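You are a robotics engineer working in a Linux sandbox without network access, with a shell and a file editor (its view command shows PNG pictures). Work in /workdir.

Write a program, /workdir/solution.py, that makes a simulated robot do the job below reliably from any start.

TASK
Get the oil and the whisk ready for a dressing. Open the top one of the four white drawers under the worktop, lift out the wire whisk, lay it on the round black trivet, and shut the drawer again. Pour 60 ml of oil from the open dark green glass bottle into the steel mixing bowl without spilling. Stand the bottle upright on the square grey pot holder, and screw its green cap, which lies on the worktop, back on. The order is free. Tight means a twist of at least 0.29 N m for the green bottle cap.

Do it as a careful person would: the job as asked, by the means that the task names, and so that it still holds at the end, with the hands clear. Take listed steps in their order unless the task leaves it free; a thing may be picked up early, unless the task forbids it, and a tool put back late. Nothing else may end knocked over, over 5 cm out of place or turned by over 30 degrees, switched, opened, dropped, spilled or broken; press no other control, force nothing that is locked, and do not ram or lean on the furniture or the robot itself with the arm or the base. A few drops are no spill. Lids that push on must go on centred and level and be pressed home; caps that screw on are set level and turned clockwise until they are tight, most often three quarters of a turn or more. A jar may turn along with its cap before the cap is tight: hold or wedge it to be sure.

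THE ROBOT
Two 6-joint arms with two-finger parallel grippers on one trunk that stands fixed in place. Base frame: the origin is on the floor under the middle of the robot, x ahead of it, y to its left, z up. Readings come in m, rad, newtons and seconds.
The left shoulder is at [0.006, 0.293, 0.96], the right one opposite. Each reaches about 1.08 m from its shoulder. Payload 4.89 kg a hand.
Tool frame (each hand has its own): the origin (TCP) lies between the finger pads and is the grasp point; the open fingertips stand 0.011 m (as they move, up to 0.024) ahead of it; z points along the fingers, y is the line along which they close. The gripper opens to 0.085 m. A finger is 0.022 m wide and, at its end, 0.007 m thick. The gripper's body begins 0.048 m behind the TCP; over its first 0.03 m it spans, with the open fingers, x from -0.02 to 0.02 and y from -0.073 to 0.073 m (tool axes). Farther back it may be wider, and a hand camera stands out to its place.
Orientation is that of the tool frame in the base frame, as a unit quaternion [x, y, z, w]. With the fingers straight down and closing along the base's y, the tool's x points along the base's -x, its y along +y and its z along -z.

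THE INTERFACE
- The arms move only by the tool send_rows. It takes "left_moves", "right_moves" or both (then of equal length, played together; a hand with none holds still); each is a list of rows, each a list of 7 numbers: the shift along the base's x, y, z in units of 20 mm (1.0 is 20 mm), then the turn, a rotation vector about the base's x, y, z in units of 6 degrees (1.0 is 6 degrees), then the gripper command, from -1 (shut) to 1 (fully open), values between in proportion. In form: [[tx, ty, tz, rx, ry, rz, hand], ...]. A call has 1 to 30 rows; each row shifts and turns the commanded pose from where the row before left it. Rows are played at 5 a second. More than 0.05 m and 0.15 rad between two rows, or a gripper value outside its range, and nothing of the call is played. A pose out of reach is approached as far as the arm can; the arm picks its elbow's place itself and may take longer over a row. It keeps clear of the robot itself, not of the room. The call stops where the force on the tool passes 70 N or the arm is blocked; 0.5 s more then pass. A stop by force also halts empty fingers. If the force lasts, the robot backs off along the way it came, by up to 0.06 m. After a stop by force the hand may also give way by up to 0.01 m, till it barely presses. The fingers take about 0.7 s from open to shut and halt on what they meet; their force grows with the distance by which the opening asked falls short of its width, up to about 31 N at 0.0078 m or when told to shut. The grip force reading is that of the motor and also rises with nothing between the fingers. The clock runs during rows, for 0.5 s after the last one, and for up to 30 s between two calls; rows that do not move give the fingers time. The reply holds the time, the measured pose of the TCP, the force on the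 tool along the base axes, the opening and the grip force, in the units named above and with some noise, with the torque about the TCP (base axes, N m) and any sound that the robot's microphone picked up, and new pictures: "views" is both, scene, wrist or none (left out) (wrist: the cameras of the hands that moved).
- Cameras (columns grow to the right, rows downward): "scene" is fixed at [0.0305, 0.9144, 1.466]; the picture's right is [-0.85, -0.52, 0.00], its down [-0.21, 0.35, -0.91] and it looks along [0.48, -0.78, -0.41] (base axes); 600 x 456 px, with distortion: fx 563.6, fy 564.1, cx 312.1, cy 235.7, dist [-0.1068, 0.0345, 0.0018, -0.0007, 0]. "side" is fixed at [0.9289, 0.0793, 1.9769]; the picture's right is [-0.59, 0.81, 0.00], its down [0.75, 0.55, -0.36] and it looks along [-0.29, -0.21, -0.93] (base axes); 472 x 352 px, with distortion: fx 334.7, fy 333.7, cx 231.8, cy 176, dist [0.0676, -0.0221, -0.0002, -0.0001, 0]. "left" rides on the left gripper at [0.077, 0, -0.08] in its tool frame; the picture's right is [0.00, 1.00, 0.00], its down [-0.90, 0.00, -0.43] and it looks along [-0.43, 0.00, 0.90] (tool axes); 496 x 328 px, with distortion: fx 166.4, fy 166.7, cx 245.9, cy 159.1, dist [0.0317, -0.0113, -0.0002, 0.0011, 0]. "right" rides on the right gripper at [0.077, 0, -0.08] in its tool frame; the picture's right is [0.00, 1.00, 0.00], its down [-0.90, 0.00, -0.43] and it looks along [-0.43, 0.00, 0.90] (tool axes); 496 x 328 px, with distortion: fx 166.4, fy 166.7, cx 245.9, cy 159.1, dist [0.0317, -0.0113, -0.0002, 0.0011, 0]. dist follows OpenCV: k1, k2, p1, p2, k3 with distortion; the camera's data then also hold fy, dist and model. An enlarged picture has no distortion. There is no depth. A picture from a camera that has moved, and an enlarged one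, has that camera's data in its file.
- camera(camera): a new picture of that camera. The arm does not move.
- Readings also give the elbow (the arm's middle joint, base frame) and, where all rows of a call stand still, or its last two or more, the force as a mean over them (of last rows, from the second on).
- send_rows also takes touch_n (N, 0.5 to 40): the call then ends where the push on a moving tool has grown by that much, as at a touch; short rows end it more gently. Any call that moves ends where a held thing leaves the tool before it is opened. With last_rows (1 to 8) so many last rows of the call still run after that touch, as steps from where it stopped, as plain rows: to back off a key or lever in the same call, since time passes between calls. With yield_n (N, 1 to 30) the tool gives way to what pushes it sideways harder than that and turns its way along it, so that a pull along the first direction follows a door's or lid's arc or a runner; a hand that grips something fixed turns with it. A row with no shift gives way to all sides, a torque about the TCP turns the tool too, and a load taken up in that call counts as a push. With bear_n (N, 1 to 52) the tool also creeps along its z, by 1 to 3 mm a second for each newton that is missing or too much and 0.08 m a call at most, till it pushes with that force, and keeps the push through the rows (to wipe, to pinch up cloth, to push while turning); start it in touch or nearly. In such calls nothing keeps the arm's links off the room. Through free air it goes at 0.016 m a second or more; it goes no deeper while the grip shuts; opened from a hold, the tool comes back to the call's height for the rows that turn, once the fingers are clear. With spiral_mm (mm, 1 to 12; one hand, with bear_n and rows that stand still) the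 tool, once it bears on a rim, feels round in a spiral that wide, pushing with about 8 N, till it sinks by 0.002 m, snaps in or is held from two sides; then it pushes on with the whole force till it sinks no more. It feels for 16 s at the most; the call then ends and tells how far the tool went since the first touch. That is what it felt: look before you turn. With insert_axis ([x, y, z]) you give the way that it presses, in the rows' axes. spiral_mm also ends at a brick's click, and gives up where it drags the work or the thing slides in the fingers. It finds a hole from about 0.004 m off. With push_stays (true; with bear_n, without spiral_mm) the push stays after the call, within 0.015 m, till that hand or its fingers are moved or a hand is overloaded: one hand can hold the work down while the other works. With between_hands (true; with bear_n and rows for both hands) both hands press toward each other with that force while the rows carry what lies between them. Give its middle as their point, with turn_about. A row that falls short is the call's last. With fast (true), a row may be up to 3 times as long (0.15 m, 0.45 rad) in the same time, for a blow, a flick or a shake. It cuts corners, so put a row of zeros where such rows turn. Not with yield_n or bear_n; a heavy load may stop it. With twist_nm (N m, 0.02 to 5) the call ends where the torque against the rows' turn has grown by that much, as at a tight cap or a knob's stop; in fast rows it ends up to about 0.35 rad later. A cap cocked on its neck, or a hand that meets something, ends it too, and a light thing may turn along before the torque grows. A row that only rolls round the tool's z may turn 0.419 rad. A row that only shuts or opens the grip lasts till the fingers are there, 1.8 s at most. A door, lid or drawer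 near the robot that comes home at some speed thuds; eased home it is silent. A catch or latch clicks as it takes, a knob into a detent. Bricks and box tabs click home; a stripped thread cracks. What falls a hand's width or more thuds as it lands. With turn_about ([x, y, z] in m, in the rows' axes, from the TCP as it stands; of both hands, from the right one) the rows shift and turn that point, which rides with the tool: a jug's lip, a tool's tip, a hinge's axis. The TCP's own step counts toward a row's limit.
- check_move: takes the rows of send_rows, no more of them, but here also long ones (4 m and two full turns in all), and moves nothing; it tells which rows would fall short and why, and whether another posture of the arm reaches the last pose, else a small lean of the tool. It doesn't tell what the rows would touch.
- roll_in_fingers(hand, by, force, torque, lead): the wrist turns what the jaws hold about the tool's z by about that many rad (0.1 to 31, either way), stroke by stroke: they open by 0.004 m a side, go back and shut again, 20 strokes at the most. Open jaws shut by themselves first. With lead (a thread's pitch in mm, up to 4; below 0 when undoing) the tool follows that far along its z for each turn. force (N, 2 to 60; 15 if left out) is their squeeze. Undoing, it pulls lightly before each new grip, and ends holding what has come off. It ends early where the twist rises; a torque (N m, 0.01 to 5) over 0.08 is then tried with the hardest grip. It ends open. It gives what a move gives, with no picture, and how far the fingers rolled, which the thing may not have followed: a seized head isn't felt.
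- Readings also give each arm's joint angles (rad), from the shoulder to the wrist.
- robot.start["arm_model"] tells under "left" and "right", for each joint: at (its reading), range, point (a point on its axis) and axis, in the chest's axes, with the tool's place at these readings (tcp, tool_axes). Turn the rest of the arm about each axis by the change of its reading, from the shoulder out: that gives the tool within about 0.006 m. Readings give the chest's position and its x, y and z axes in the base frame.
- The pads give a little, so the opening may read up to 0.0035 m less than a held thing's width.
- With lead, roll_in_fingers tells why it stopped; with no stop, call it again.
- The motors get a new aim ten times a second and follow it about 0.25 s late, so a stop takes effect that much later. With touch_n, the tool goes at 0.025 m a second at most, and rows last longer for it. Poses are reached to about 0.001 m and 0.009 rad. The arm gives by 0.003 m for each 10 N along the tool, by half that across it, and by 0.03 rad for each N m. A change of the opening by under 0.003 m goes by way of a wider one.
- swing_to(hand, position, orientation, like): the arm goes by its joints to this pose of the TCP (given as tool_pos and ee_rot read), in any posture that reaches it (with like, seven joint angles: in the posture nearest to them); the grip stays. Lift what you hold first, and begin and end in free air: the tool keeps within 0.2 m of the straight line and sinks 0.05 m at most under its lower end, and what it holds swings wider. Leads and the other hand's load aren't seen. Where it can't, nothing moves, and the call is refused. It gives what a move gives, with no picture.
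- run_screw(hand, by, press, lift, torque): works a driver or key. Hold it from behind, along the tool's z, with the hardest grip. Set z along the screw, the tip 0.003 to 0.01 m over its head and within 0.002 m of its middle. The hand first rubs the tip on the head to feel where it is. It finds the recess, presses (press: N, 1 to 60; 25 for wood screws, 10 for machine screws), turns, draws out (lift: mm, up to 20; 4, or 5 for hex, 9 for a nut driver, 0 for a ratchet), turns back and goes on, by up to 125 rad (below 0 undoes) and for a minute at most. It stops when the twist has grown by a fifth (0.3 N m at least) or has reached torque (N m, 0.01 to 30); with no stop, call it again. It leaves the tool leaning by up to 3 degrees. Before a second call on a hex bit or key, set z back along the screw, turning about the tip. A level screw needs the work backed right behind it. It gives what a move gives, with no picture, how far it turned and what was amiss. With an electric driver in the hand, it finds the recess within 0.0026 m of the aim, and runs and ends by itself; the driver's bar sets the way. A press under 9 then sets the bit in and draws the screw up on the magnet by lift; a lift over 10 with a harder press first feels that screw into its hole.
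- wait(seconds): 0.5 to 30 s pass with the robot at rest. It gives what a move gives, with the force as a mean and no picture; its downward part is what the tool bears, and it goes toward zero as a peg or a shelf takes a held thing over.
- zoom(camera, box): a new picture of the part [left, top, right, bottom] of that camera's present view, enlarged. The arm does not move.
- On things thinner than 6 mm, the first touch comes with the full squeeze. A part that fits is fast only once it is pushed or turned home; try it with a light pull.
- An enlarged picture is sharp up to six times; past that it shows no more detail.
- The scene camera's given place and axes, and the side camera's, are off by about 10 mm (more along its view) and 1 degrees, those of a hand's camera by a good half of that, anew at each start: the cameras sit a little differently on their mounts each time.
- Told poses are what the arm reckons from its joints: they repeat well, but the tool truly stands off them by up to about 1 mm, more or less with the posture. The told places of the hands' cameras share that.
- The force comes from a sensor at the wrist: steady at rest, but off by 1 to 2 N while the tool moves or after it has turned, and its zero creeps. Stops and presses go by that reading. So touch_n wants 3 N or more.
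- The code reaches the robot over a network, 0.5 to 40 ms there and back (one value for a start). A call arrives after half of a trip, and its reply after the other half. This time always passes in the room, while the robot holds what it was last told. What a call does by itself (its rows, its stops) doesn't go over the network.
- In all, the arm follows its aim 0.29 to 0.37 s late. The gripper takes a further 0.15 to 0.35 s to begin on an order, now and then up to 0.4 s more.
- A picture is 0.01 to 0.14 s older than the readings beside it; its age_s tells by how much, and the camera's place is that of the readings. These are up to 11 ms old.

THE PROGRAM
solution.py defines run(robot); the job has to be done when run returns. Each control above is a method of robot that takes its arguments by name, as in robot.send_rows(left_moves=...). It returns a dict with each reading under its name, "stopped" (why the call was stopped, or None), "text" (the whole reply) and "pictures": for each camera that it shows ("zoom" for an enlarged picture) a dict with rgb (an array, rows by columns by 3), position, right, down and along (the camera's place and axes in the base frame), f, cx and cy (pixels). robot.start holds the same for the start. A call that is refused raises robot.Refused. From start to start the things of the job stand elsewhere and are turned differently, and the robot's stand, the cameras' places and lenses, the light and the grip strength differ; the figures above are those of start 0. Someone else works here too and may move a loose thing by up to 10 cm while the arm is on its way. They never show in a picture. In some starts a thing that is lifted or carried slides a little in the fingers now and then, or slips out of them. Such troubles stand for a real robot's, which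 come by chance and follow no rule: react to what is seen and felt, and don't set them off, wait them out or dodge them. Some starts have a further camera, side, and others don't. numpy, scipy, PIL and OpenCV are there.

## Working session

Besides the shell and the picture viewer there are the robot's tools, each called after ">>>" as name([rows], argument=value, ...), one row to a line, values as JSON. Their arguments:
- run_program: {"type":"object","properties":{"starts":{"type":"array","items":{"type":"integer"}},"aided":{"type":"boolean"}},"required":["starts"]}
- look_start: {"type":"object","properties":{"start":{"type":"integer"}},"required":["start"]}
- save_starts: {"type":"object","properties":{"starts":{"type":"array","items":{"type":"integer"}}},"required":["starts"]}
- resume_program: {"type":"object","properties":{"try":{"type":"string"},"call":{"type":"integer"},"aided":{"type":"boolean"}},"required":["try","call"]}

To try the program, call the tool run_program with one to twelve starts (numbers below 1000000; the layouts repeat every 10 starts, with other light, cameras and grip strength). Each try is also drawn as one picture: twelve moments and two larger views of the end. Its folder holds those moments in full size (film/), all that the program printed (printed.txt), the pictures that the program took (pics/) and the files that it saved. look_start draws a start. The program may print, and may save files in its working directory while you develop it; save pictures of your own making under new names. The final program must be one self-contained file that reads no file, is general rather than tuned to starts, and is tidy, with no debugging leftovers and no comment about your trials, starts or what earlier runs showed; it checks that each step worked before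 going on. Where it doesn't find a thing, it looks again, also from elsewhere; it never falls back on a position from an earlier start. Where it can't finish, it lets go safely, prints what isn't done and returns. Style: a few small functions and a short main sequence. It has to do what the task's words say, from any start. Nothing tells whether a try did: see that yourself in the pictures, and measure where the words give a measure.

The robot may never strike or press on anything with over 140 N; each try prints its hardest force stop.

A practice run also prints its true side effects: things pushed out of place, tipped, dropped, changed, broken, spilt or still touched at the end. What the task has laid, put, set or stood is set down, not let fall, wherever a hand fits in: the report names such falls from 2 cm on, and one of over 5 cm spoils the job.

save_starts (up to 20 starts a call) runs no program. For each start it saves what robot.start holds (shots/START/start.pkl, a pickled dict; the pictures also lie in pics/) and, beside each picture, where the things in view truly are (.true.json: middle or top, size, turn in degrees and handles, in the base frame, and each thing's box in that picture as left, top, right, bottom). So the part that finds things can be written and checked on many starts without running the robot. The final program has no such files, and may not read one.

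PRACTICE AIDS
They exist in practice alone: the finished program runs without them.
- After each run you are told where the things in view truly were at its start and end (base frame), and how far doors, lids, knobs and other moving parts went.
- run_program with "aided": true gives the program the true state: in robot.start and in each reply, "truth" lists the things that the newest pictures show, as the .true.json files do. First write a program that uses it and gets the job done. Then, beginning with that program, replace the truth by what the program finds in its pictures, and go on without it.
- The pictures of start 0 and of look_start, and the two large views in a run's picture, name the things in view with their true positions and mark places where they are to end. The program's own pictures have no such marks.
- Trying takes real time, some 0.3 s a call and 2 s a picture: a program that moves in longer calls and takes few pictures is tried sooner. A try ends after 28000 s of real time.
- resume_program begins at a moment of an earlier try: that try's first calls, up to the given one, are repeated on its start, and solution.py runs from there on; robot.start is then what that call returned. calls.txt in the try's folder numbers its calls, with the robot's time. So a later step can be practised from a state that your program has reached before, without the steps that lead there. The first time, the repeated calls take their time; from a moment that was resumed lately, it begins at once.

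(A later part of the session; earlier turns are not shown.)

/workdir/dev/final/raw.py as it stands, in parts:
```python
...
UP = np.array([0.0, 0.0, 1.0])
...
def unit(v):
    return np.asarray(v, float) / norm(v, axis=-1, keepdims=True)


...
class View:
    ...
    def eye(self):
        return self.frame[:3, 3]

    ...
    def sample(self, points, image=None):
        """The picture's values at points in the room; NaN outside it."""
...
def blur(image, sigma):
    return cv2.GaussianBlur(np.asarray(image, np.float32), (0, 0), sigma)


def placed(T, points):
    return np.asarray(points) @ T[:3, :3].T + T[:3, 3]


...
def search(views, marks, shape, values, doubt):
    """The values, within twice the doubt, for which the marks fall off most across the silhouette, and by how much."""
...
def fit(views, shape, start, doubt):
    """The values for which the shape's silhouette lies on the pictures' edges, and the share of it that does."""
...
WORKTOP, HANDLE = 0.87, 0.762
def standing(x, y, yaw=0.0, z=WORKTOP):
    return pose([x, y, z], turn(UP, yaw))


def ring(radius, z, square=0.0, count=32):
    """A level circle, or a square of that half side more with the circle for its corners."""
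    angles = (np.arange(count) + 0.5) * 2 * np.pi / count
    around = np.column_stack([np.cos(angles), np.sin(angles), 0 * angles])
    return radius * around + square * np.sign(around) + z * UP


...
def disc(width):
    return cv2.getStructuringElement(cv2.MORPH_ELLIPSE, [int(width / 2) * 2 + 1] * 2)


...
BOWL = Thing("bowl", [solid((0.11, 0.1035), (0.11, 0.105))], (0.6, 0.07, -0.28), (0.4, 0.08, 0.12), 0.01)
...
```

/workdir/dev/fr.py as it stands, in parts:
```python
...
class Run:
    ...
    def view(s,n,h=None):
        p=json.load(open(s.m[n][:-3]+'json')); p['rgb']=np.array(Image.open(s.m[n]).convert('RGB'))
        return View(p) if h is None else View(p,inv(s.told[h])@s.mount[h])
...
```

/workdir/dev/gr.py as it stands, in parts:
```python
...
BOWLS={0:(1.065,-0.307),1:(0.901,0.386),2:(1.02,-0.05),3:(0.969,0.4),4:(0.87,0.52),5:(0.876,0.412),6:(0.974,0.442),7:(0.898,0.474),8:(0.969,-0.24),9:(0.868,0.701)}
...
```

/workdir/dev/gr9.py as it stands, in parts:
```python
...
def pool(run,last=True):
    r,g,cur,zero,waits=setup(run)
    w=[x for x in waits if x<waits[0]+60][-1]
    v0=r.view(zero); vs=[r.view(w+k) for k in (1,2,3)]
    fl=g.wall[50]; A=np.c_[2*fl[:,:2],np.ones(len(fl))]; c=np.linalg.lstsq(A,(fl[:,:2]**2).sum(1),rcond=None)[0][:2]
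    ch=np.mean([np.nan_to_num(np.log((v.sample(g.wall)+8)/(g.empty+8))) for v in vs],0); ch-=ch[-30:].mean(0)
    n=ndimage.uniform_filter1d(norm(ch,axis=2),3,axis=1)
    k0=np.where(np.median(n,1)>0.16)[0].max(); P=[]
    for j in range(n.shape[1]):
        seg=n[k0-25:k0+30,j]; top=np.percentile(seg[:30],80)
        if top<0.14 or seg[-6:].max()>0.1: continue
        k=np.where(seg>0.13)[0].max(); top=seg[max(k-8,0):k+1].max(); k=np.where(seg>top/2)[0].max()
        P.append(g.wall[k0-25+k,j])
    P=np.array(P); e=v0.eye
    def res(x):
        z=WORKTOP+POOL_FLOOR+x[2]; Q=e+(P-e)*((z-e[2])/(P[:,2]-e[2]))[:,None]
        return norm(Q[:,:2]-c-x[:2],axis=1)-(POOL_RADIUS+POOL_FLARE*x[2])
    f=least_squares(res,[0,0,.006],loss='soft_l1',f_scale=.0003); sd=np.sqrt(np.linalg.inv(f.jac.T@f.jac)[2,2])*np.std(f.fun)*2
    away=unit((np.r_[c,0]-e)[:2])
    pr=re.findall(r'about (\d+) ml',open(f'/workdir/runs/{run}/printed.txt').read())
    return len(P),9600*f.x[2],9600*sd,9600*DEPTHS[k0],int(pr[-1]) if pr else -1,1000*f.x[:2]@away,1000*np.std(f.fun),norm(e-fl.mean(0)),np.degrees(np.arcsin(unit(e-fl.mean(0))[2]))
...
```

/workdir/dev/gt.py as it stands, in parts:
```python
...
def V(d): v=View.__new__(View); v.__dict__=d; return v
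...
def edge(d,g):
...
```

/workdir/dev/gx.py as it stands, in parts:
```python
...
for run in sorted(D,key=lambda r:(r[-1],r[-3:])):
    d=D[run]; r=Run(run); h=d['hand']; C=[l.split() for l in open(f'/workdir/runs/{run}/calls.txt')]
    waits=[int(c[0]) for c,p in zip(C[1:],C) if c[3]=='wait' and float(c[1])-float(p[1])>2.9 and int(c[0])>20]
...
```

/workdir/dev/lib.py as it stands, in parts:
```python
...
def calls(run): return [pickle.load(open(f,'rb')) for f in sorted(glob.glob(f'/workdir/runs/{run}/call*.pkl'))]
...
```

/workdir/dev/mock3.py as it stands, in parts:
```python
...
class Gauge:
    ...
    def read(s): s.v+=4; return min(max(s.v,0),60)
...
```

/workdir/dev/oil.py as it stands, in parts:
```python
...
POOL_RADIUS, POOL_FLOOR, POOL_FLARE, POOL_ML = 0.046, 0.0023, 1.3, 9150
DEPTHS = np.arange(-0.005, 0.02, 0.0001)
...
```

View /tmp/s.png

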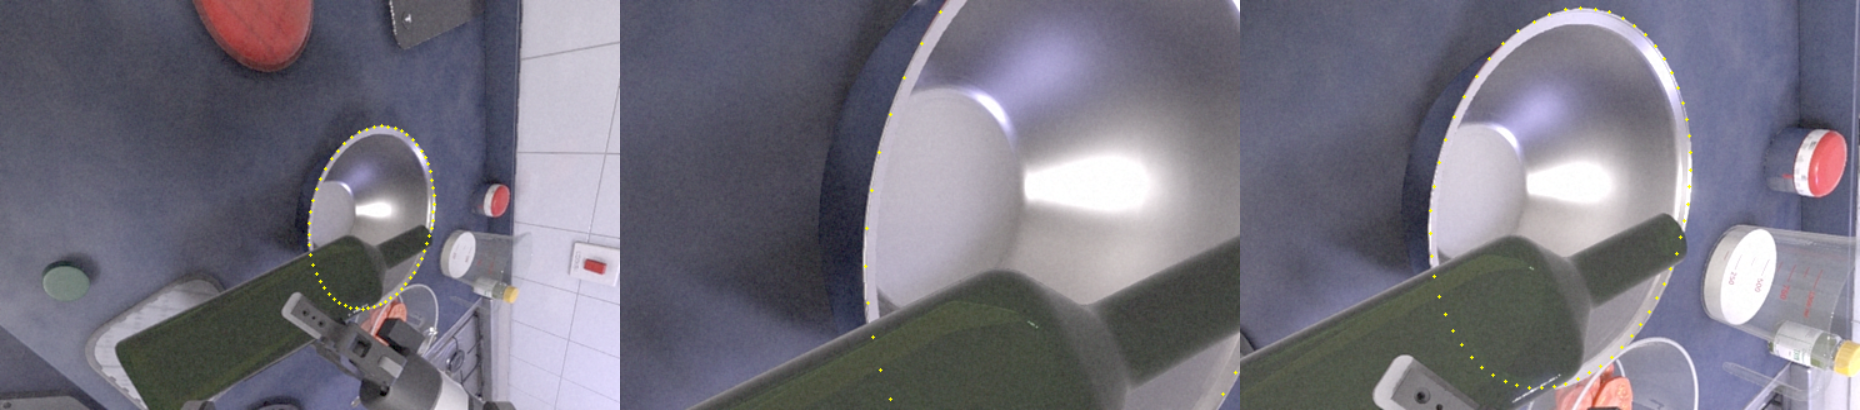

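```bash
cd /workdir/dev; cat > h2.py <<'E'
from gt import *
rim=lambda x:[placed(standing(x[0],x[1],0,x[2]),BOWL.corners)]
def measure(d,mid):
    e=V(d['zero']).eye; floor=ring(POOL_RADIUS,POOL_FLOOR,count=240); eye=e-mid
    floor=floor[norm((floor+(eye-floor)*(0.105-POOL_FLOOR)/(eye[2]-POOL_FLOOR))[:,:2],axis=1)<0.102]
    wall=mid+floor+DEPTHS[:,None,None]*(POOL_FLARE*unit(floor*[1,1,0])+UP); em=V(d['zero']).sample(wall)
    ok=np.nan_to_num(em[125,:,2])>35; g=types.SimpleNamespace(wall=wall[:,ok],empty=em[:,ok]); P,ml=edge(d,g)
    def res(x):
        z=mid[2]+POOL_FLOOR+x[2]; Q=e+(P-e)*((z-e[2])/(P[:,2]-e[2]))[:,None]
        return norm(Q[:,:2]-mid[:2]-x[:2],axis=1)-(POOL_RADIUS+POOL_FLARE*x[2])
    f=least_squares(res,[0,0,.006],loss='cauchy',f_scale=.0003)
    return ml*9150/9600,9150*f.x[2]
R=[]
for dd in sorted(glob.glob('/workdir/runs/04[01]_*')):
    run=dd.split('/')[-1]
    if run.endswith('57'): continue
    r=Run(run); C=[l.split() for l in open(dd+'/calls.txt')]
    w=[int(c[0]) for c in C if c[3]=='wait' and all(int(c[0])+k in r.m for k in(1,2,3)) and int(c[0])>20][0]; n=w-2
    while n-1 not in r.m and n-2 in r.m: n-=2
    zero=n-4; h='left' if run[-1] in '08' else 'right'; true=BOWLS[int(run[-1])]
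    d=dict(zero=r.view(zero,h).__dict__,set=[r.view(w+k,h).__dict__ for k in(1,2,3)]); v=r.view(zero+1,h); v0=r.view(zero,h)
    v.rgb[cv2.dilate(cv2.morphologyEx(np.uint8((blur(v.rgb[...,2],2)<0.85*blur(v.rgb[...,1],2))&(v.rgb[...,1]<70)),cv2.MORPH_OPEN,disc(9)),disc(31))>0]=np.nan
    o=[]
    for vs,dz in (([v0,v],1e-5),([v],1e-5),([v],.004)):
        x,_=search([v],[v.light],rim,[*true,WORKTOP],[.004,.004,dz]); x,sh=fit(vs,rim,x,[.004,.004,dz]); o+=[*measure(d,x),sh]
    R.append(o); print(run[-3:],' | '.join(['%.1f %.1f %.2f']*3)%tuple(o),'dz %.1f'%(1000*(x[2]-WORKTOP)),open(dd+'/printed.txt').read()[-16:].strip())
R=np.array(R); print(R.mean(0),R.std(0)); print((R[:,0::3]-R[:,1::3]).std(0))
E
python3 h2.py
```

```text
t44 60.4 59.2 0.98 | 60.4 59.1 0.98 | 59.5 58.5 0.99 dz 1.1 gauge 60.4
t45 61.3 59.4 0.98 | 61.3 59.5 1.00 | 61.3 59.7 1.00 dz -0.1 gauge 58.6
t56 63.1 59.7 0.85 | 63.1 59.8 0.89 | 62.2 58.5 0.91 dz 1.6 gauge 63.1
190 64.1 60.8 0.89 | 64.1 60.7 0.93 | 63.1 61.3 0.93 dz -0.6 t 64 ml of oil.
191 63.1 56.6 0.68 | 63.1 56.7 0.72 | 58.6 53.8 0.78 dz 4.9 t 63 ml of oil.
192 57.6 58.4 0.91 | 57.6 58.4 0.93 | 57.6 58.0 0.95 dz 0.6 t 58 ml of oil.
193 57.6 56.2 0.95 | 57.6 56.2 1.00 | 56.7 55.1 1.00 dz 1.4 t 58 ml of oil.
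194 56.7 57.8 0.86 | 56.7 58.4 0.87 | 56.7 58.5 0.87 dz -0.2 t 57 ml of oil.
195 59.5 58.3 0.83 | 60.4 58.4 0.83 | 59.5 57.9 0.86 dz 0.7 t 59 ml of oil.
196 61.3 59.5 0.87 | 61.3 59.4 0.90 | 61.3 59.0 0.90 dz 0.5 t 61 ml of oil.
197 61.3 62.4 0.94 | 61.3 61.9 0.98 | 62.2 61.7 0.98 dz 0.6 t 62 ml of oil.
198 58.6 55.1 0.79 | 56.7 55.2 0.80 | 55.8 51.5 0.94 dz 4.5 t 62 ml of oil.
199 61.3 60.8 0.96 | 62.2 60.8 0.95 | 61.3 60.6 0.94 dz 0.3 t 62 ml of oil.
[60.4604 58.7887  0.8827 60.4604 58.812   0.9054 59.6862 58.0032  0.9271] [2.2258 1.9412 0.0811 2.4198 1.8446 0.081  2.3301 2.8419 0.0602]
[2.0517 1.9929 1.7556]
```

```bash
cd /workdir/dev; ls; cat oil.py
```

```text
arm.py
bottle0.py
cap.py
capl
cell.py
cmp.py
counter.py
d1.py
d2.py
d3.py
dbg.py
drawer.py
drawer0.py
e10.py
e11.py
e12.py
e13.py
e14.py
e15.py
e16.py
e17.py
e18.py
e2.py
e3.py
e4.py
e6.py
e7.py
e8.py
e9.py
ed.py
errs.py
final
fit.py
fr.py
g_tmp.py
gr.py
gr2.py
gr3.py
gr4.py
gr5.py
gr6.py
gr7.py
gr8.py
gr9.py
gs.py
gt.py
gu.py
gv.py
gw.py
gw2.py
gx.py
gy.py
h1.py
h2.py
kin.py
lg
lib.py
main0.py
mk
mkdata.py
mkw.py
mock.py
mock2.py
mock3.py
mocks
motion.py
mount.py
oil.py
old
parts.txt
pl
plans
replay.py
sheet.py
strip.py
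stubs.py
stubs_cap.py
survey.py
t.py
t2.py
t3.py
t4.py
tcap.py
th.py
things.py
tp.py
undef.py
view.py
w1.py
w2.py
wrap.py


# ---- Handling the bottle ---------------------------------------------------------------------------------------------

BOTTLE_BALLS = np.array([[0, 0, 0.01, 0.048], *([0, 0, z, 0.042] for z in (0.04, 0.075, 0.115, 0.155, 0.19)),
                         [0, 0, 0.245, 0.018], [0, 0, 0.278, 0.018]])
BODY_GRIPS = [tool_pose(0.125 * UP - 0.009 * heading(azimuth), azimuth, 0.5) for azimuth in AZIMUTHS[::9]]
NECK_GRIPS = [tool_pose(0.255 * UP - 0.008 * heading(azimuth), azimuth, pitch)
              for azimuth in AZIMUTHS for pitch in (0.1, 0.5, 0.9)]
BODY_WIDTHS, NECK_WIDTHS = (0.064, 0.076), (0.023, 0.033)
HIGH_HOLD = 0.15  # A hand higher up the bottle than this can't tip it safely.


def level_back(G, distance):
    return moved(G, -distance * unit(G[:3, 2] * [1, 1, 0]))


def bottle_ease(arm, G):
    """A hand that is rolled too far can't come round with the bottle upright."""
    if not ik(arm.hand, G)[0, 5] < 1.5:
        return -1.0
    path = [level_back(G, 0.075), G, moved(G, 0.05 * UP)]
    return arm.ease(path, ignore=["bottle", "pot holder"], load=NO_LOAD, opening=OPEN)


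def reach_bottle(cell, arm, grip):
    """Come up to the bottle in stages, looking at it each time; give the rest of the way in."""
    for distance in (0.15, 0.075):
        stage = level_back(cell.places[BOTTLE] @ grip, distance)
        if distance < 0.1 or arm.ease([stage]) > 0.01:
            arm.go(stage)
            cell.confirm(BOTTLE)
    return [level_back(cell.places[BOTTLE] @ grip, distance) for distance in (0.075, 0)]


def check_hold(arm):
    """See with the other camera how the bottle has slid and swung between the fingers, and allow for it."""
    G, doubt = arm.pose, [0.002, 0.002, 0.005, 0.02]
    B = G @ inv(arm.hold)
    slid = lambda x, y, z, lean: moved(turned(B, G[:3, 3], G[:3, 1], lean), [x, y, z])
    shape = lambda values: [placed(slid(*values), part) for part in BOTTLE.parts]
    if arm.other.sees(placed(B, BOTTLE.corners)):
        view = arm.other.look(placed(B, BOTTLE.corners) + solid((0.03, -0.08), (0.03, 0.03))[:, None])
        guesses = product([0], [0], np.linspace(-0.06, 0.02, 5), np.linspace(-0.16, 0.16, 5))
        rough = [search([view], [-np.log(view.rgb[..., 2] + 10)], shape, guess, doubt) for guess in guesses]
        start, clarity = max(rough, key=lambda found: found[1] - 0.4 * abs(found[0][3]))
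        values, share = fit([view], shape, start, doubt)
        log("hold", values, round(share, 2), round(clarity, 2))
        if min(clarity, share) > 0.45:
            hold = inv(slid(0, 0, *values[2:] * (np.abs(values[2:]) > [0.008, 0.06]))) @ G
            arm.hold, arm.origin, arm.load = hold, list(arm.origin @ inv(arm.hold) @ hold), carried(hold, BOTTLE_BALLS)


def take_bottle(cell, arms, grips):
    B = cell.locate(BOTTLE)
    options = ((merit(bottle_ease(arm, B @ grip), 0.04), arm, grip) for arm, grip in product(arms, grips))
    arm, grip = best(options, "take the bottle")
    way_in, arm.hold = reach_bottle(cell, arm, grip), grip
    widths = BODY_WIDTHS if grip[2, 3] < 0.2 else NECK_WIDTHS
    arm.seize("bottle", way_in, widths, [moved(way_in[-1], 0.05 * UP)], carried(grip, BOTTLE_BALLS))
    check_hold(arm)
    arm.move(arm.origin[-1])
    return arm


def put_bottle(cell, arm, suits):
    """Stand the held bottle on the pot holder, near its middle, turned as suits the next step."""
    middle = cell.locate(HOLDER)[:3, 3]
    spots = [np.zeros(3), *ring(0.012, 0, count=8), *ring(0.024, 0, count=8)]
    stands = ((standing(*(middle + spot)[:2], yaw, WORKTOP + HOLDER_HEIGHT), norm(spot))
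              for spot, yaw in product(spots, AZIMUTHS))
    ease = lambda G: min(bottle_ease(arm, G), 0.015 + arm.ease([moved(G, 0.05 * UP)]))
    stands = ranked((merit(ease(B @ arm.hold), 0.025, 40 * off), B) for B, off in stands)
    B, = best(weighed(stands, suits, 12) or stands, "stand the bottle on the pot holder")
    arm.go(moved(B @ arm.hold, 0.05 * UP), upright=True)
    cell.confirm(HOLDER, cell.free)
    check_hold(arm)
    arm.move(moved(B @ arm.hold, 0.04 * UP))
    arm.set_down(B @ arm.hold)
    arm.let_go()
    cell.put(BOTTLE, B)
    arm.park()


# ---- Step: the oil ---------------------------------------------------------------------------------------------------

WANTED = 60.0  # millilitres
POISED = 80.0  # degrees of tilt, a little short of where the oil runs
# The bowl's floor, how much its wall widens with height there, and the millilitres for a metre of depth.
POOL_RADIUS, POOL_FLOOR, POOL_FLARE, POOL_ML = 0.046, 0.0023, 1.3, 9150
DEPTHS = np.arange(-0.005, 0.02, 0.0001)


def tilted(bowl, hold, towards, twist, tilt):
    """The tool's pose as the bottle tips sideways about its shoulder, till its mouth is over the bowl's middle."""
    away = max(0, 1 - (tilt / 75) ** 2)
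    pivot = bowl[:3, 3] - (0.125 + 0.05 * away) * heading(towards) + (0.168 + 0.15 * away) * UP
    R = turn(heading(towards + np.pi / 2), np.radians(tilt)) @ turn(UP, towards + twist - yaw_of(hold))
    return pose(pivot - 0.182 * R[:, 2], R) @ hold


def pour_plans(cell, arm, hold=BODY_GRIPS[0]):
    for towards, twist, side in product(AZIMUTHS, np.radians(range(30, 106, 15)), (-1, 1)):
        tipped = partial(tilted, cell.places[BOWL], hold, towards, side * twist)
        path = [tipped(tilt) for tilt in range(0, 106, 15)]
        ease = arm.ease(path, ignore=["bottle"], load=carried(hold, BOTTLE_BALLS), opening=0.07)
        yield merit(ease, 0.012, 1 - np.sin(twist)), tipped


def fetch_bottle(cell):
    """The bottle's body in a hand that can pour; if none reaches it, the bottle is first stood where one does."""
    cell.seek(BOWL, cell.free)
    pourers = [arm for arm in cell.arms if ranked(pour_plans(cell, arm))]
    if not pourers:
        raise Trouble("no arm can pour into the bowl")
    suits = lambda B: max(merit(bottle_ease(arm, B @ grip), 0.03) for arm in pourers for grip in BODY_GRIPS)
    arm = cell.holder("bottle")
    if arm in pourers and arm.hold[2, 3] < HIGH_HOLD:
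        return arm
    if arm or suits(cell.locate(BOTTLE)) <= 0.002:
        direct = any(bottle_ease(arm, cell.places[BOTTLE] @ grip) > 0.005 for arm in cell.arms for grip in BODY_GRIPS)
        put_bottle(cell, arm or take_bottle(cell, cell.arms, BODY_GRIPS if direct else NECK_GRIPS), suits)
    return take_bottle(cell, pourers, BODY_GRIPS)


def watched_pours(cell, arm):
    """Ways to pour, each with poses from which the other camera sees the bowl's floor; steep views come first."""
    points = placed(cell.places[BOWL], solid((0.055, 0.008), (0.11, 0.105, 0, 12)))
    plans = ranked(pour_plans(cell, arm, arm.hold))
    views = ((0.5, 0.6, 0.7, 0.4), (54, 49, 60)), ((0.6, 0.7, 0.8, 0.9), (46, 43)), ((0.8, 0.9, 1.0), (41, 39, 37))
    shunned, cell.poor_sight = cell.poor_sight, []
    for view, (_, tipped) in product(views, plans[::len(plans) // 20 + 1]):
        sweep, pouring = arm.swept([tipped(tilt) for tilt in (0, 35, 65, 92)]), arm.swept([tipped(POISED), tipped(92)])
        screens = np.vstack([pouring[0], *shunned]), np.append(pouring[1], [0.07] * len(shunned))
        if goals := arm.other.viewpoints(points, *view, other=sweep, screens=screens):
            yield tipped, goals


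def ready_to_pour(cell, arm):
    """Bring the bottle up to the bowl, and the other camera to where it can watch."""
    cell.seek(BOWL, ())
    for tipped, goals in watched_pours(cell, arm):
        if arm.hold[2, 3] > HIGH_HOLD:
            raise Trouble("the bottle has slid far in the fingers")
        with suppress(NoWay):
            arm.go(tipped(0), upright=True)
            check_hold(arm)
            arm.other.go(*goals)
            d = arm.other.lens().eye - cell.places[BOWL][:3, 3]; log("plan watch", round(norm(d), 2), round(np.degrees(np.arcsin(d[2] / norm(d)))))
            cell.confirm(BOWL, within=0.025)
            if arm.hold[2, 3] < HIGH_HOLD:
                return tipped
    raise Trouble("the bowl can't be both reached and watched")


def wall_lines(arm, view, bowl):
    """Lines up the bowl's wall, placed by its rim, whose feet show past the rim and the arms and don't glare."""
    rim = lambda values: [placed(standing(*values), BOWL.corners)]
    values, share = fit([view, arm.look(placed(bowl, ring(0.12, 0.105)))], rim, bowl[:2, 3], [0.002, 0.002])
    middle, floor = standing(*values)[:3, 3], ring(POOL_RADIUS, POOL_FLOOR, count=240)
    at_rim = floor + (view.eye - middle - floor) * (0.105 - POOL_FLOOR) / (view.eye[2] - WORKTOP - POOL_FLOOR)
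    hidden = (norm(at_rim[:, :2], axis=1) > 0.102) | behind(view.eye, middle + floor * [1.2, 1.2, 1], *arm.screens())
    floor = floor[~hidden & (view.sample(middle + floor * [0.9, 0.9, 1])[:, 2] < 235)]
    log("zero", len(floor), round(share, 2), *(middle - bowl[:3, 3]))
    if len(floor) < 30 or share < 0.4:
        arm.cell.poor_sight = [middle + 0.3 * unit(view.eye - middle)]
        raise Trouble("the bowl's floor glares or doesn't show")
    return middle + floor + DEPTHS[:, None, None] * (POOL_FLARE * unit(floor * [1, 1, 0]) + UP)


class Gauge:
    """Reads the oil in the bowl from how far it has climbed the wall, against a picture of the empty bowl."""

    def __init__(self, arm, bowl):
        self.look, self.yellowest = partial(arm.look, placed(bowl, ring(0.085, 0.01)), blanked=False), 0.0
        view = self.look()
        self.wall = wall_lines(arm, view, bowl)
        self.empty = view.sample(self.wall)

    def read(self):
        """Millilitres. While oil runs in, the pool is yellower and its clear edge doesn't show."""
        change = np.nan_to_num(np.log((self.look().sample(self.wall) + 8) / (self.empty + 8)))
        change -= change[-30:].mean(0)
        yellow = np.median(change @ [0, 1, -1], 1)
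        self.yellowest = max(self.yellowest, yellow[:30].mean())
        log("oil", round(yellow[:30].mean(), 2))
        if self.yellowest < 0.07:
            return 0.0
        if yellow[:30].mean() > 0.7 * self.yellowest:
            return POOL_ML * (DEPTHS[yellow > 0.07].max(initial=0) + 0.00115)
        return POOL_ML * DEPTHS[np.median(norm(change, axis=2), 1) > 0.16].max(initial=0)


def trickle(cell, arm, tipped, gauge, tilt):
    """Tip the bottle on by small steps, thinning the flow as the bowl fills, then back; give the last tilt."""
    tip = lambda *angles: arm.play([arm.row(*difference(tipped(a), tipped(b))) for a, b in zip(angles, angles[1:])])
    tip(*np.linspace(POISED, tilt, 8))
    flow = 0.0
    while cell.poured + 2.5 + 0.3 * flow < WANTED and tilt < 104:
        before, then = cell.poured, cell.state["time_s"]
        step = np.clip(0.07 * (np.clip((WANTED - before) / 5, 2, 5) - flow), -0.6, 0.35)
        tip(tilt, tilt + step)
        tilt, cell.poured = tilt + step, gauge.read()
        flow = (cell.poured - before) / (cell.state["time_s"] - then)
        log("tilt", round(tilt, 2), round(cell.poured, 1), round(flow, 1))
    tip(*np.linspace(tilt, POISED, int(abs(tilt - POISED) / 6) + 2))
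    cell.call("wait", seconds=3)
    cell.poured = np.median([gauge.read() for _ in range(3)])
    return tilt


def pour_oil(cell):
    """Pour while the other hand's camera measures, and top up if the oil settles short."""
    if not cell.poured:
        arm = fetch_bottle(cell)
        tipped = ready_to_pour(cell, arm)
        way = [tipped(tilt) for tilt in np.linspace(0, POISED, 11)]
        arm.move(*way)
        try:
            if not cell.confirm(BOWL, within=0.025):
                raise Trouble("the bowl is hidden")
            gauge, tilt = Gauge(arm.other, cell.places[BOWL]), POISED
            for _ in range(3):
                tilt = trickle(cell, arm, tipped, gauge, tilt) - 1.5
                if not 0 < cell.poured < WANTED - 5:
                    break
        finally:
            arm.move(*way[::-1])
        arm.other.park()
    if abs(cell.poured - WANTED) > 9:
        raise Trouble(f"the bowl shows about {cell.poured:.0f} ml")


# ---- Step: the bottle on the pot holder ------------------------------------------------------------------------------


def off_holder(cell):
    return norm((cell.places[HOLDER] - cell.locate(BOTTLE))[:2, 3]) > 0.038


def stand_bottle(cell):
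    """On the pot holder, turned so that it can be held and capped there."""
    if cell.holder("bottle") or off_holder(cell):
        cell.seek(CAP, ())
        picks = cap_picks(cell, moved(cell.places[HOLDER], HOLDER_HEIGHT * UP))
        arm = cell.holder("bottle") or take_bottle(cell, cell.arms, BODY_GRIPS)
        put_bottle(cell, arm, lambda B: max(map(score_of, cap_plans(B, picks)), default=0))
        if off_holder(cell):
            raise Trouble("the bottle doesn't stand on the pot holder")
```

```bash
cd /workdir/dev; cat drawer.py; cat h2.py; cat fr.py
```

```text
# ---- Step: the drawer ------------------------------------------------------------------------------------------------

DRAWER_FLOOR = 0.729


def handle_pose(F, out, pitch, skew, side):
    G = tool_pose(placed(F, [-out, 0, HANDLE]), yaw_of(F), pitch)
    return backed(G @ pose([0, 0, 0], turn([1, 0, 0], skew) @ turn(UP, side * np.pi / 2)), 0.006)


def drawer_grips(F, start, end):
    """Costs, poses at both ends and openings: on the handle or, well out, on the top edge of the drawer's front."""
    pitches, skews = np.radians([20, 30, 40, 50]), np.radians(range(-45, 46, 15))
    for first, last, skew, side in product(pitches, pitches, skews, (-1, 1)):
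        if (last - first) * (end - start) >= 0 and min(first, last) < 0.8:
            cost = 0.3 * (abs(skew) + abs(last - first))
            yield cost, handle_pose(F, start, first, skew, side), handle_pose(F, end, last, skew, side), 0.036
    for u, side in product((0, -0.1, 0.1, -0.16, 0.16), (-1, 1)) if min(start, end) > 0.15 else ():
        A, B = (F @ tool_pose([0.043 - out, u, 0.823], side * np.pi / 2, np.pi / 2) for out in (start, end))
        yield 2 + abs(u), A, B, 0.06


def drawer_plans(cell, start, end):
    for arm, (cost, A, B, opening) in product(cell.free, drawer_grips(cell.front, start, end)):
        path = line(backed(A, 0.04), A, B, backed(B, 0.04), step=0.08)
        ease = arm.ease(path, ignore=["drawer", "handle"], opening=opening)
        yield merit(ease, 0.015, cost), arm, A, B, opening


def slide_drawer(cell, end):
    """Take the top drawer to so far out; the last of the way home goes by feel."""
    start, inwards = cell.drawn, cell.front[:3, 0]
    arm, A, B, arm.opening = best(drawer_plans(cell, start, end), "move the drawer")
    arm.go(backed(A, 0.04))
    try:
        stop = B if end else moved(B, -0.012 * inwards)
        arm.seize("drawer", [backed(A, 0.04), A], (0.006, arm.opening - 0.018), [stop])
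        home = not end and arm.move(moved(B, 0.012 * inwards), speed=0.01, touch_n=18)
    finally:
        pulled = (backed(A, -0.006) - backed(arm.pose, -0.006))[:3, 3] @ inwards
        cell.draw(start if "drawer" in cell.obstacles else max(0.0, start + pulled))
        arm.let_go()
    arm.park()
    if abs(cell.drawn - end) > 0.008 or not (end or home):
        raise Trouble("the drawer didn't follow")


def drawer_stops(cell):
    """How far out a hand can take the handle, and how far the trunk lets the drawer come."""
    corners = placed(cell.front, [[0.03, -0.25, 0.78], [0.03, 0.25, 0.78], [-0.01, -0.1, 0.78], [-0.01, 0.1, 0.78]])
    trunk, inwards = cell.obstacles["robot"][0], cell.front[:3, 0]
    outs = [out for out in np.arange(0.46, 0.15, -0.01) if distance_to(trunk, corners - out * inwards).min() > 0.012]
    for out in outs[::2]:
        if any(plan[0] > 0.004 for plan in drawer_plans(cell, 0, out)):
            return out, outs[0]
    raise Trouble("the drawer has no room to open")


def open_drawer(cell):
    for out in drawer_stops(cell):
        if out > cell.drawn + 0.03:
            slide_drawer(cell, out)


def shut_drawer(cell):
    if not ranked(drawer_plans(cell, cell.drawn, 0)):
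        slide_drawer(cell, drawer_stops(cell)[0] - 0.02)
    slide_drawer(cell, 0.0)


# ---- Step: the whisk -------------------------------------------------------------------------------------------------

WHISK_BALLS = np.array([[*whisk_axis(x), np.interp(x, *WHISK_PROFILE.T)] for x in np.linspace(-0.135, 0.12, 10)])


def pinch(point, floor, azimuth, pitch, lean=0.0):
    """A pose in which the fingertips shut on a point and stay just clear of the floor under it."""
    G = turned(tool_pose(point, azimuth, pitch), point, heading(azimuth), lean)
    lowest = placed(G, list(product((-0.009, 0.009), (-0.026, 0.026), [0.023])))[:, 2].min()
    return backed(G, (floor + 0.003 - lowest) / -G[2, 2])


def carried(grip, balls):
    """Balls of a thing's frame in that of the tool, whose pose in the thing's frame is the grip."""
    return np.column_stack([placed(inv(grip), balls[:, :3]), balls[:, 3]])


def whisk_floors(cell):
    """Where the whisk may lie: in the drawer or, later, on the worktop above it."""
    depth = min(0.51, cell.drawn + 0.07)
    drawer = grid([-cell.drawn, 0, DRAWER_FLOOR], ([1, 0, 0], 0.06, depth), ([0, 1, 0], -0.21, 0.21), FINE)
    worktop = grid(WORKTOP * UP, ([1, 0, 0], 0.02, 0.32), ([0, 1, 0], -0.25, 0.3), FINE)
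    return placed(cell.front, drawer), placed(cell.front, worktop)


def see_whisk(cell):
    """Look for the whisk from one place after another till it shows clearly."""
    found, ahead = [(0.42, None)], np.degrees(yaw_of(cell.front))
    for azimuths, floor in product((range(-40, 41, 10), range(-90, -19, 10), range(20, 91, 10)), whisk_floors(cell)):
        points = floor[::20, ::20].reshape(-1, 3)
        for arm in sorted(cell.free, key=lambda arm: norm(arm.pose[:3, 3] - points.mean(0))):
            if goals := arm.viewpoints(points, (0.5, 0.45, 0.4, 0.34), (65, 75, 55), ahead + azimuths):
                arm.go(*goals)
                found.append(find_whisk(arm.look(floor), cell.front, floor))
                arm.park()
                break
        score, W = max(found, key=score_of)
        if score > 0.54:
            break
    if W is None:
        raise Trouble("the whisk isn't to be seen")
    return W


def way_up(cell, W):
    """The whisk's poses from where it lies to above the worktop, turned and drawn out from under it if need be."""
    if W[2, 3] > WORKTOP - 0.01:
        return [moved(W, 0.06 * UP)]
    for swing in np.radians([0, 20, -20, 40, -40, 60, -60]):
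        V = W @ standing(0, 0, swing, 0.015)
        centres, radii = placed(inv(cell.front) @ V, WHISK_BALLS[:, :3])[:, :2], WHISK_BALLS[:, 3:]
        least = ([0.08 - cell.drawn, -0.195] - centres + radii).max(0)
        most = ([-0.015, 0.195] - centres - radii).min(0)
        if least[0] < most[0]:
            break
    V = moved(V, cell.front[:3, :2] @ np.clip(0, least, most))
    return [moved(W, 0.008 * UP), V, moved(V, (WORKTOP + 0.05 - V[2, 3]) * UP)]


def whisk_grips(cell, W):
    """By the handle where it can be reached, else by the wires."""
    costs = {-0.045: 0, -0.07: 0.2, -0.032: 0.3, -0.1: 0.6, 0.02: 1.5, 0.05: 1.7, 0.095: 2}
    pitches, lift = np.radians(range(60, 136, 15)), way_up(cell, W)
    for (x, cost), azimuth, pitch, lean in product(costs.items(), (0, np.pi), pitches, (0, -0.2, 0.2, -0.4, 0.4)):
        grip = pinch(whisk_axis(x), 0, azimuth, pitch, lean)
        opening = min(OPEN, 2 * np.interp(x, *WHISK_PROFILE.T) + 0.024)
        path = [backed(W @ grip, 0.14), backed(W @ grip, 0.05), W @ grip, *lift @ grip]
        for arm in cell.free:
            ease = arm.ease(path, ignore=["whisk", "trivet"], opening=opening)
            yield merit(ease, 0.02, cost + 2 * abs(lean) + 0.5 * abs(pitch - 1.5)), arm, grip, opening


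def whisk_beds(cell, arm, grip):
    """Ways to lay the whisk on the trivet, its heavy handle a little inward, off the pot holder and the edge."""
    for yaw in AZIMUTHS:
        W = standing(*cell.places[TRIVET][:2, 3], yaw, WORKTOP + TRIVET_HEIGHT) @ pose([0.015, 0, 0])
        path = [moved(W @ grip, 0.04 * UP), W @ grip, backed(W @ grip, 0.05)]
        ease = arm.ease(path, ignore=["whisk", "trivet", "pot holder"], load=carried(grip, WHISK_BALLS), opening=0.045)
        centres, radii = placed(W, WHISK_BALLS[:, :3]), WHISK_BALLS[:, 3]
        crowding = np.max([0.14 - norm(centres - cell.places[HOLDER][:3, 3], axis=1) + radii,
                           0.03 - placed(inv(cell.front), centres)[:, 0] + radii], initial=0)
        yield merit(ease, 0.015, 20 * crowding + 0.05 * norm(difference(arm.pose, W @ grip)[1])), W


def take_whisk(cell):
    W = see_whisk(cell)
    laid = lambda arm, grip, _: min(0.003, max(map(score_of, whisk_beds(cell, arm, grip))))
    arm, grip, opening = best(weighed(whisk_grips(cell, W), laid, 40), "take the whisk")
    arm.go(backed(W @ grip, 0.14))
    arm.opening, arm.hold = opening, grip
    way_in = [backed(W @ grip, 0.05), W @ grip]
    arm.move(way_in[0])
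    arm.seize("whisk", way_in, (0.005, opening - 0.008), way_up(cell, W) @ grip, carried(grip, WHISK_BALLS))
    return arm


def whisk_on_trivet(cell):
    """Whether the middle of the whisk shows well inside the trivet's edge."""
    top = moved(cell.places[TRIVET], TRIVET_HEIGHT * UP)
    floor = cell.around(top, 0.2, FINE)
    found = (find_whisk(arm.look(floor), cell.front, floor) for arm in cell.free)
    return any(score > 0.35 and norm((W - top)[:2, 3]) < 0.06 for score, W in found)


def move_whisk(cell):
    """Lift the whisk out, lay it on the trivet and see that it lies there."""
    for thing in (HOLDER, TRIVET):
        cell.seek(thing, cell.free)
    arm = cell.holder("whisk") or take_whisk(cell)
    W, = best(whisk_beds(cell, arm, arm.hold), "lay the whisk on the trivet")
    arm.go(moved(W @ arm.hold, 0.04 * UP), upright=True)
    cell.confirm(TRIVET, cell.free, 0.025)
    arm.set_down(W @ arm.hold)
    arm.let_go()
    cell.obstacles["whisk"] = [block(W, [-0.145, -0.03, 0], [0.145, 0.03, 0.025]),
                               block(W, [0.03, -0.03, 0], [0.145, 0.03, 0.055])]
    arm.park()
    if not whisk_on_trivet(cell):
        raise Trouble("the whisk doesn't show on the trivet")
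from gt import *
rim=lambda x:[placed(standing(x[0],x[1],0,x[2]),BOWL.corners)]
def measure(d,mid):
    e=V(d['zero']).eye; floor=ring(POOL_RADIUS,POOL_FLOOR,count=240); eye=e-mid
    floor=floor[norm((floor+(eye-floor)*(0.105-POOL_FLOOR)/(eye[2]-POOL_FLOOR))[:,:2],axis=1)<0.102]
    wall=mid+floor+DEPTHS[:,None,None]*(POOL_FLARE*unit(floor*[1,1,0])+UP); em=V(d['zero']).sample(wall)
    ok=np.nan_to_num(em[125,:,2])>35; g=types.SimpleNamespace(wall=wall[:,ok],empty=em[:,ok]); P,ml=edge(d,g)
    def res(x):
        z=mid[2]+POOL_FLOOR+x[2]; Q=e+(P-e)*((z-e[2])/(P[:,2]-e[2]))[:,None]
        return norm(Q[:,:2]-mid[:2]-x[:2],axis=1)-(POOL_RADIUS+POOL_FLARE*x[2])
    f=least_squares(res,[0,0,.006],loss='cauchy',f_scale=.0003)
    return ml*9150/9600,9150*f.x[2]
R=[]
for dd in sorted(glob.glob('/workdir/runs/04[01]_*')):
    run=dd.split('/')[-1]
    if run.endswith('57'): continue
    r=Run(run); C=[l.split() for l in open(dd+'/calls.txt')]
    w=[int(c[0]) for c in C if c[3]=='wait' and all(int(c[0])+k in r.m for k in(1,2,3)) and int(c[0])>20][0]; n=w-2
    while n-1 not in r.m and n-2 in r.m: n-=2
    zero=n-4; h='left' if run[-1] in '08' else 'right'; true=BOWLS[int(run[-1])]
    d=dict(zero=r.view(zero,h).__dict__,set=[r.view(w+k,h).__dict__ for k in(1,2,3)]); v=r.view(zero+1,h); v0=r.view(zero,h)
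    v.rgb[cv2.dilate(cv2.morphologyEx(np.uint8((blur(v.rgb[...,2],2)<0.85*blur(v.rgb[...,1],2))&(v.rgb[...,1]<70)),cv2.MORPH_OPEN,disc(9)),disc(31))>0]=np.nan
    o=[]
    for vs,dz in (([v0,v],1e-5),([v],1e-5),([v],.004)):
        x,_=search([v],[v.light],rim,[*true,WORKTOP],[.004,.004,dz]); x,sh=fit(vs,rim,x,[.004,.004,dz]); o+=[*measure(d,x),sh]
    R.append(o); print(run[-3:],' | '.join(['%.1f %.1f %.2f']*3)%tuple(o),'dz %.1f'%(1000*(x[2]-WORKTOP)),open(dd+'/printed.txt').read()[-16:].strip())
R=np.array(R); print(R.mean(0),R.std(0)); print((R[:,0::3]-R[:,1::3]).std(0))
import glob,json,numpy as np,cv2,sys
from PIL import Image
np.set_printoptions(precision=4,suppress=True,linewidth=170)
exec(open('/workdir/dev/final/raw.py').read())
class Run:
    def __init__(s,run):
        d=f'/workdir/runs/{run}/'; C=[l.split() for l in open(d+'calls.txt')]; P=[c for c in C if c[3] in('zoom','camera')]
        fs=[f for f in sorted(glob.glob(d+'pics/*.png'),key=lambda f:int(f.split('/')[-1].split('_')[0])) if '/000' not in f]; s.m={int(c[0]):f for c,f in zip(P,fs)}; s.waits=[int(c[0]) for c in C if c[3]=='wait']
        s.seats=[w for w in s.waits if w+2 in s.m and w+1 in s.m and w+3 not in s.m]
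        s.told,s.mount={},{}
        for h,n in (('left',3),('right',8)):
            s.told[h]=MOUNT; s.mount[h],sh=find_mount(s.view(n),[s.view(n+1),s.view(n+2)])
    def view(s,n,h=None):
        p=json.load(open(s.m[n][:-3]+'json')); p['rgb']=np.array(Image.open(s.m[n]).convert('RGB'))
        return View(p) if h is None else View(p,inv(s.told[h])@s.mount[h])
def dots(v,*sets):
    im=cv2.resize(np.uint8(255*(v.rgb/255)**.6),None,fx=1,fy=1)
    for P in sets:
        for x,y in v.pixels(P): cv2.circle(im,(int(round(x)),int(round(y))),1,(255,255,0),-1)
    return im
```

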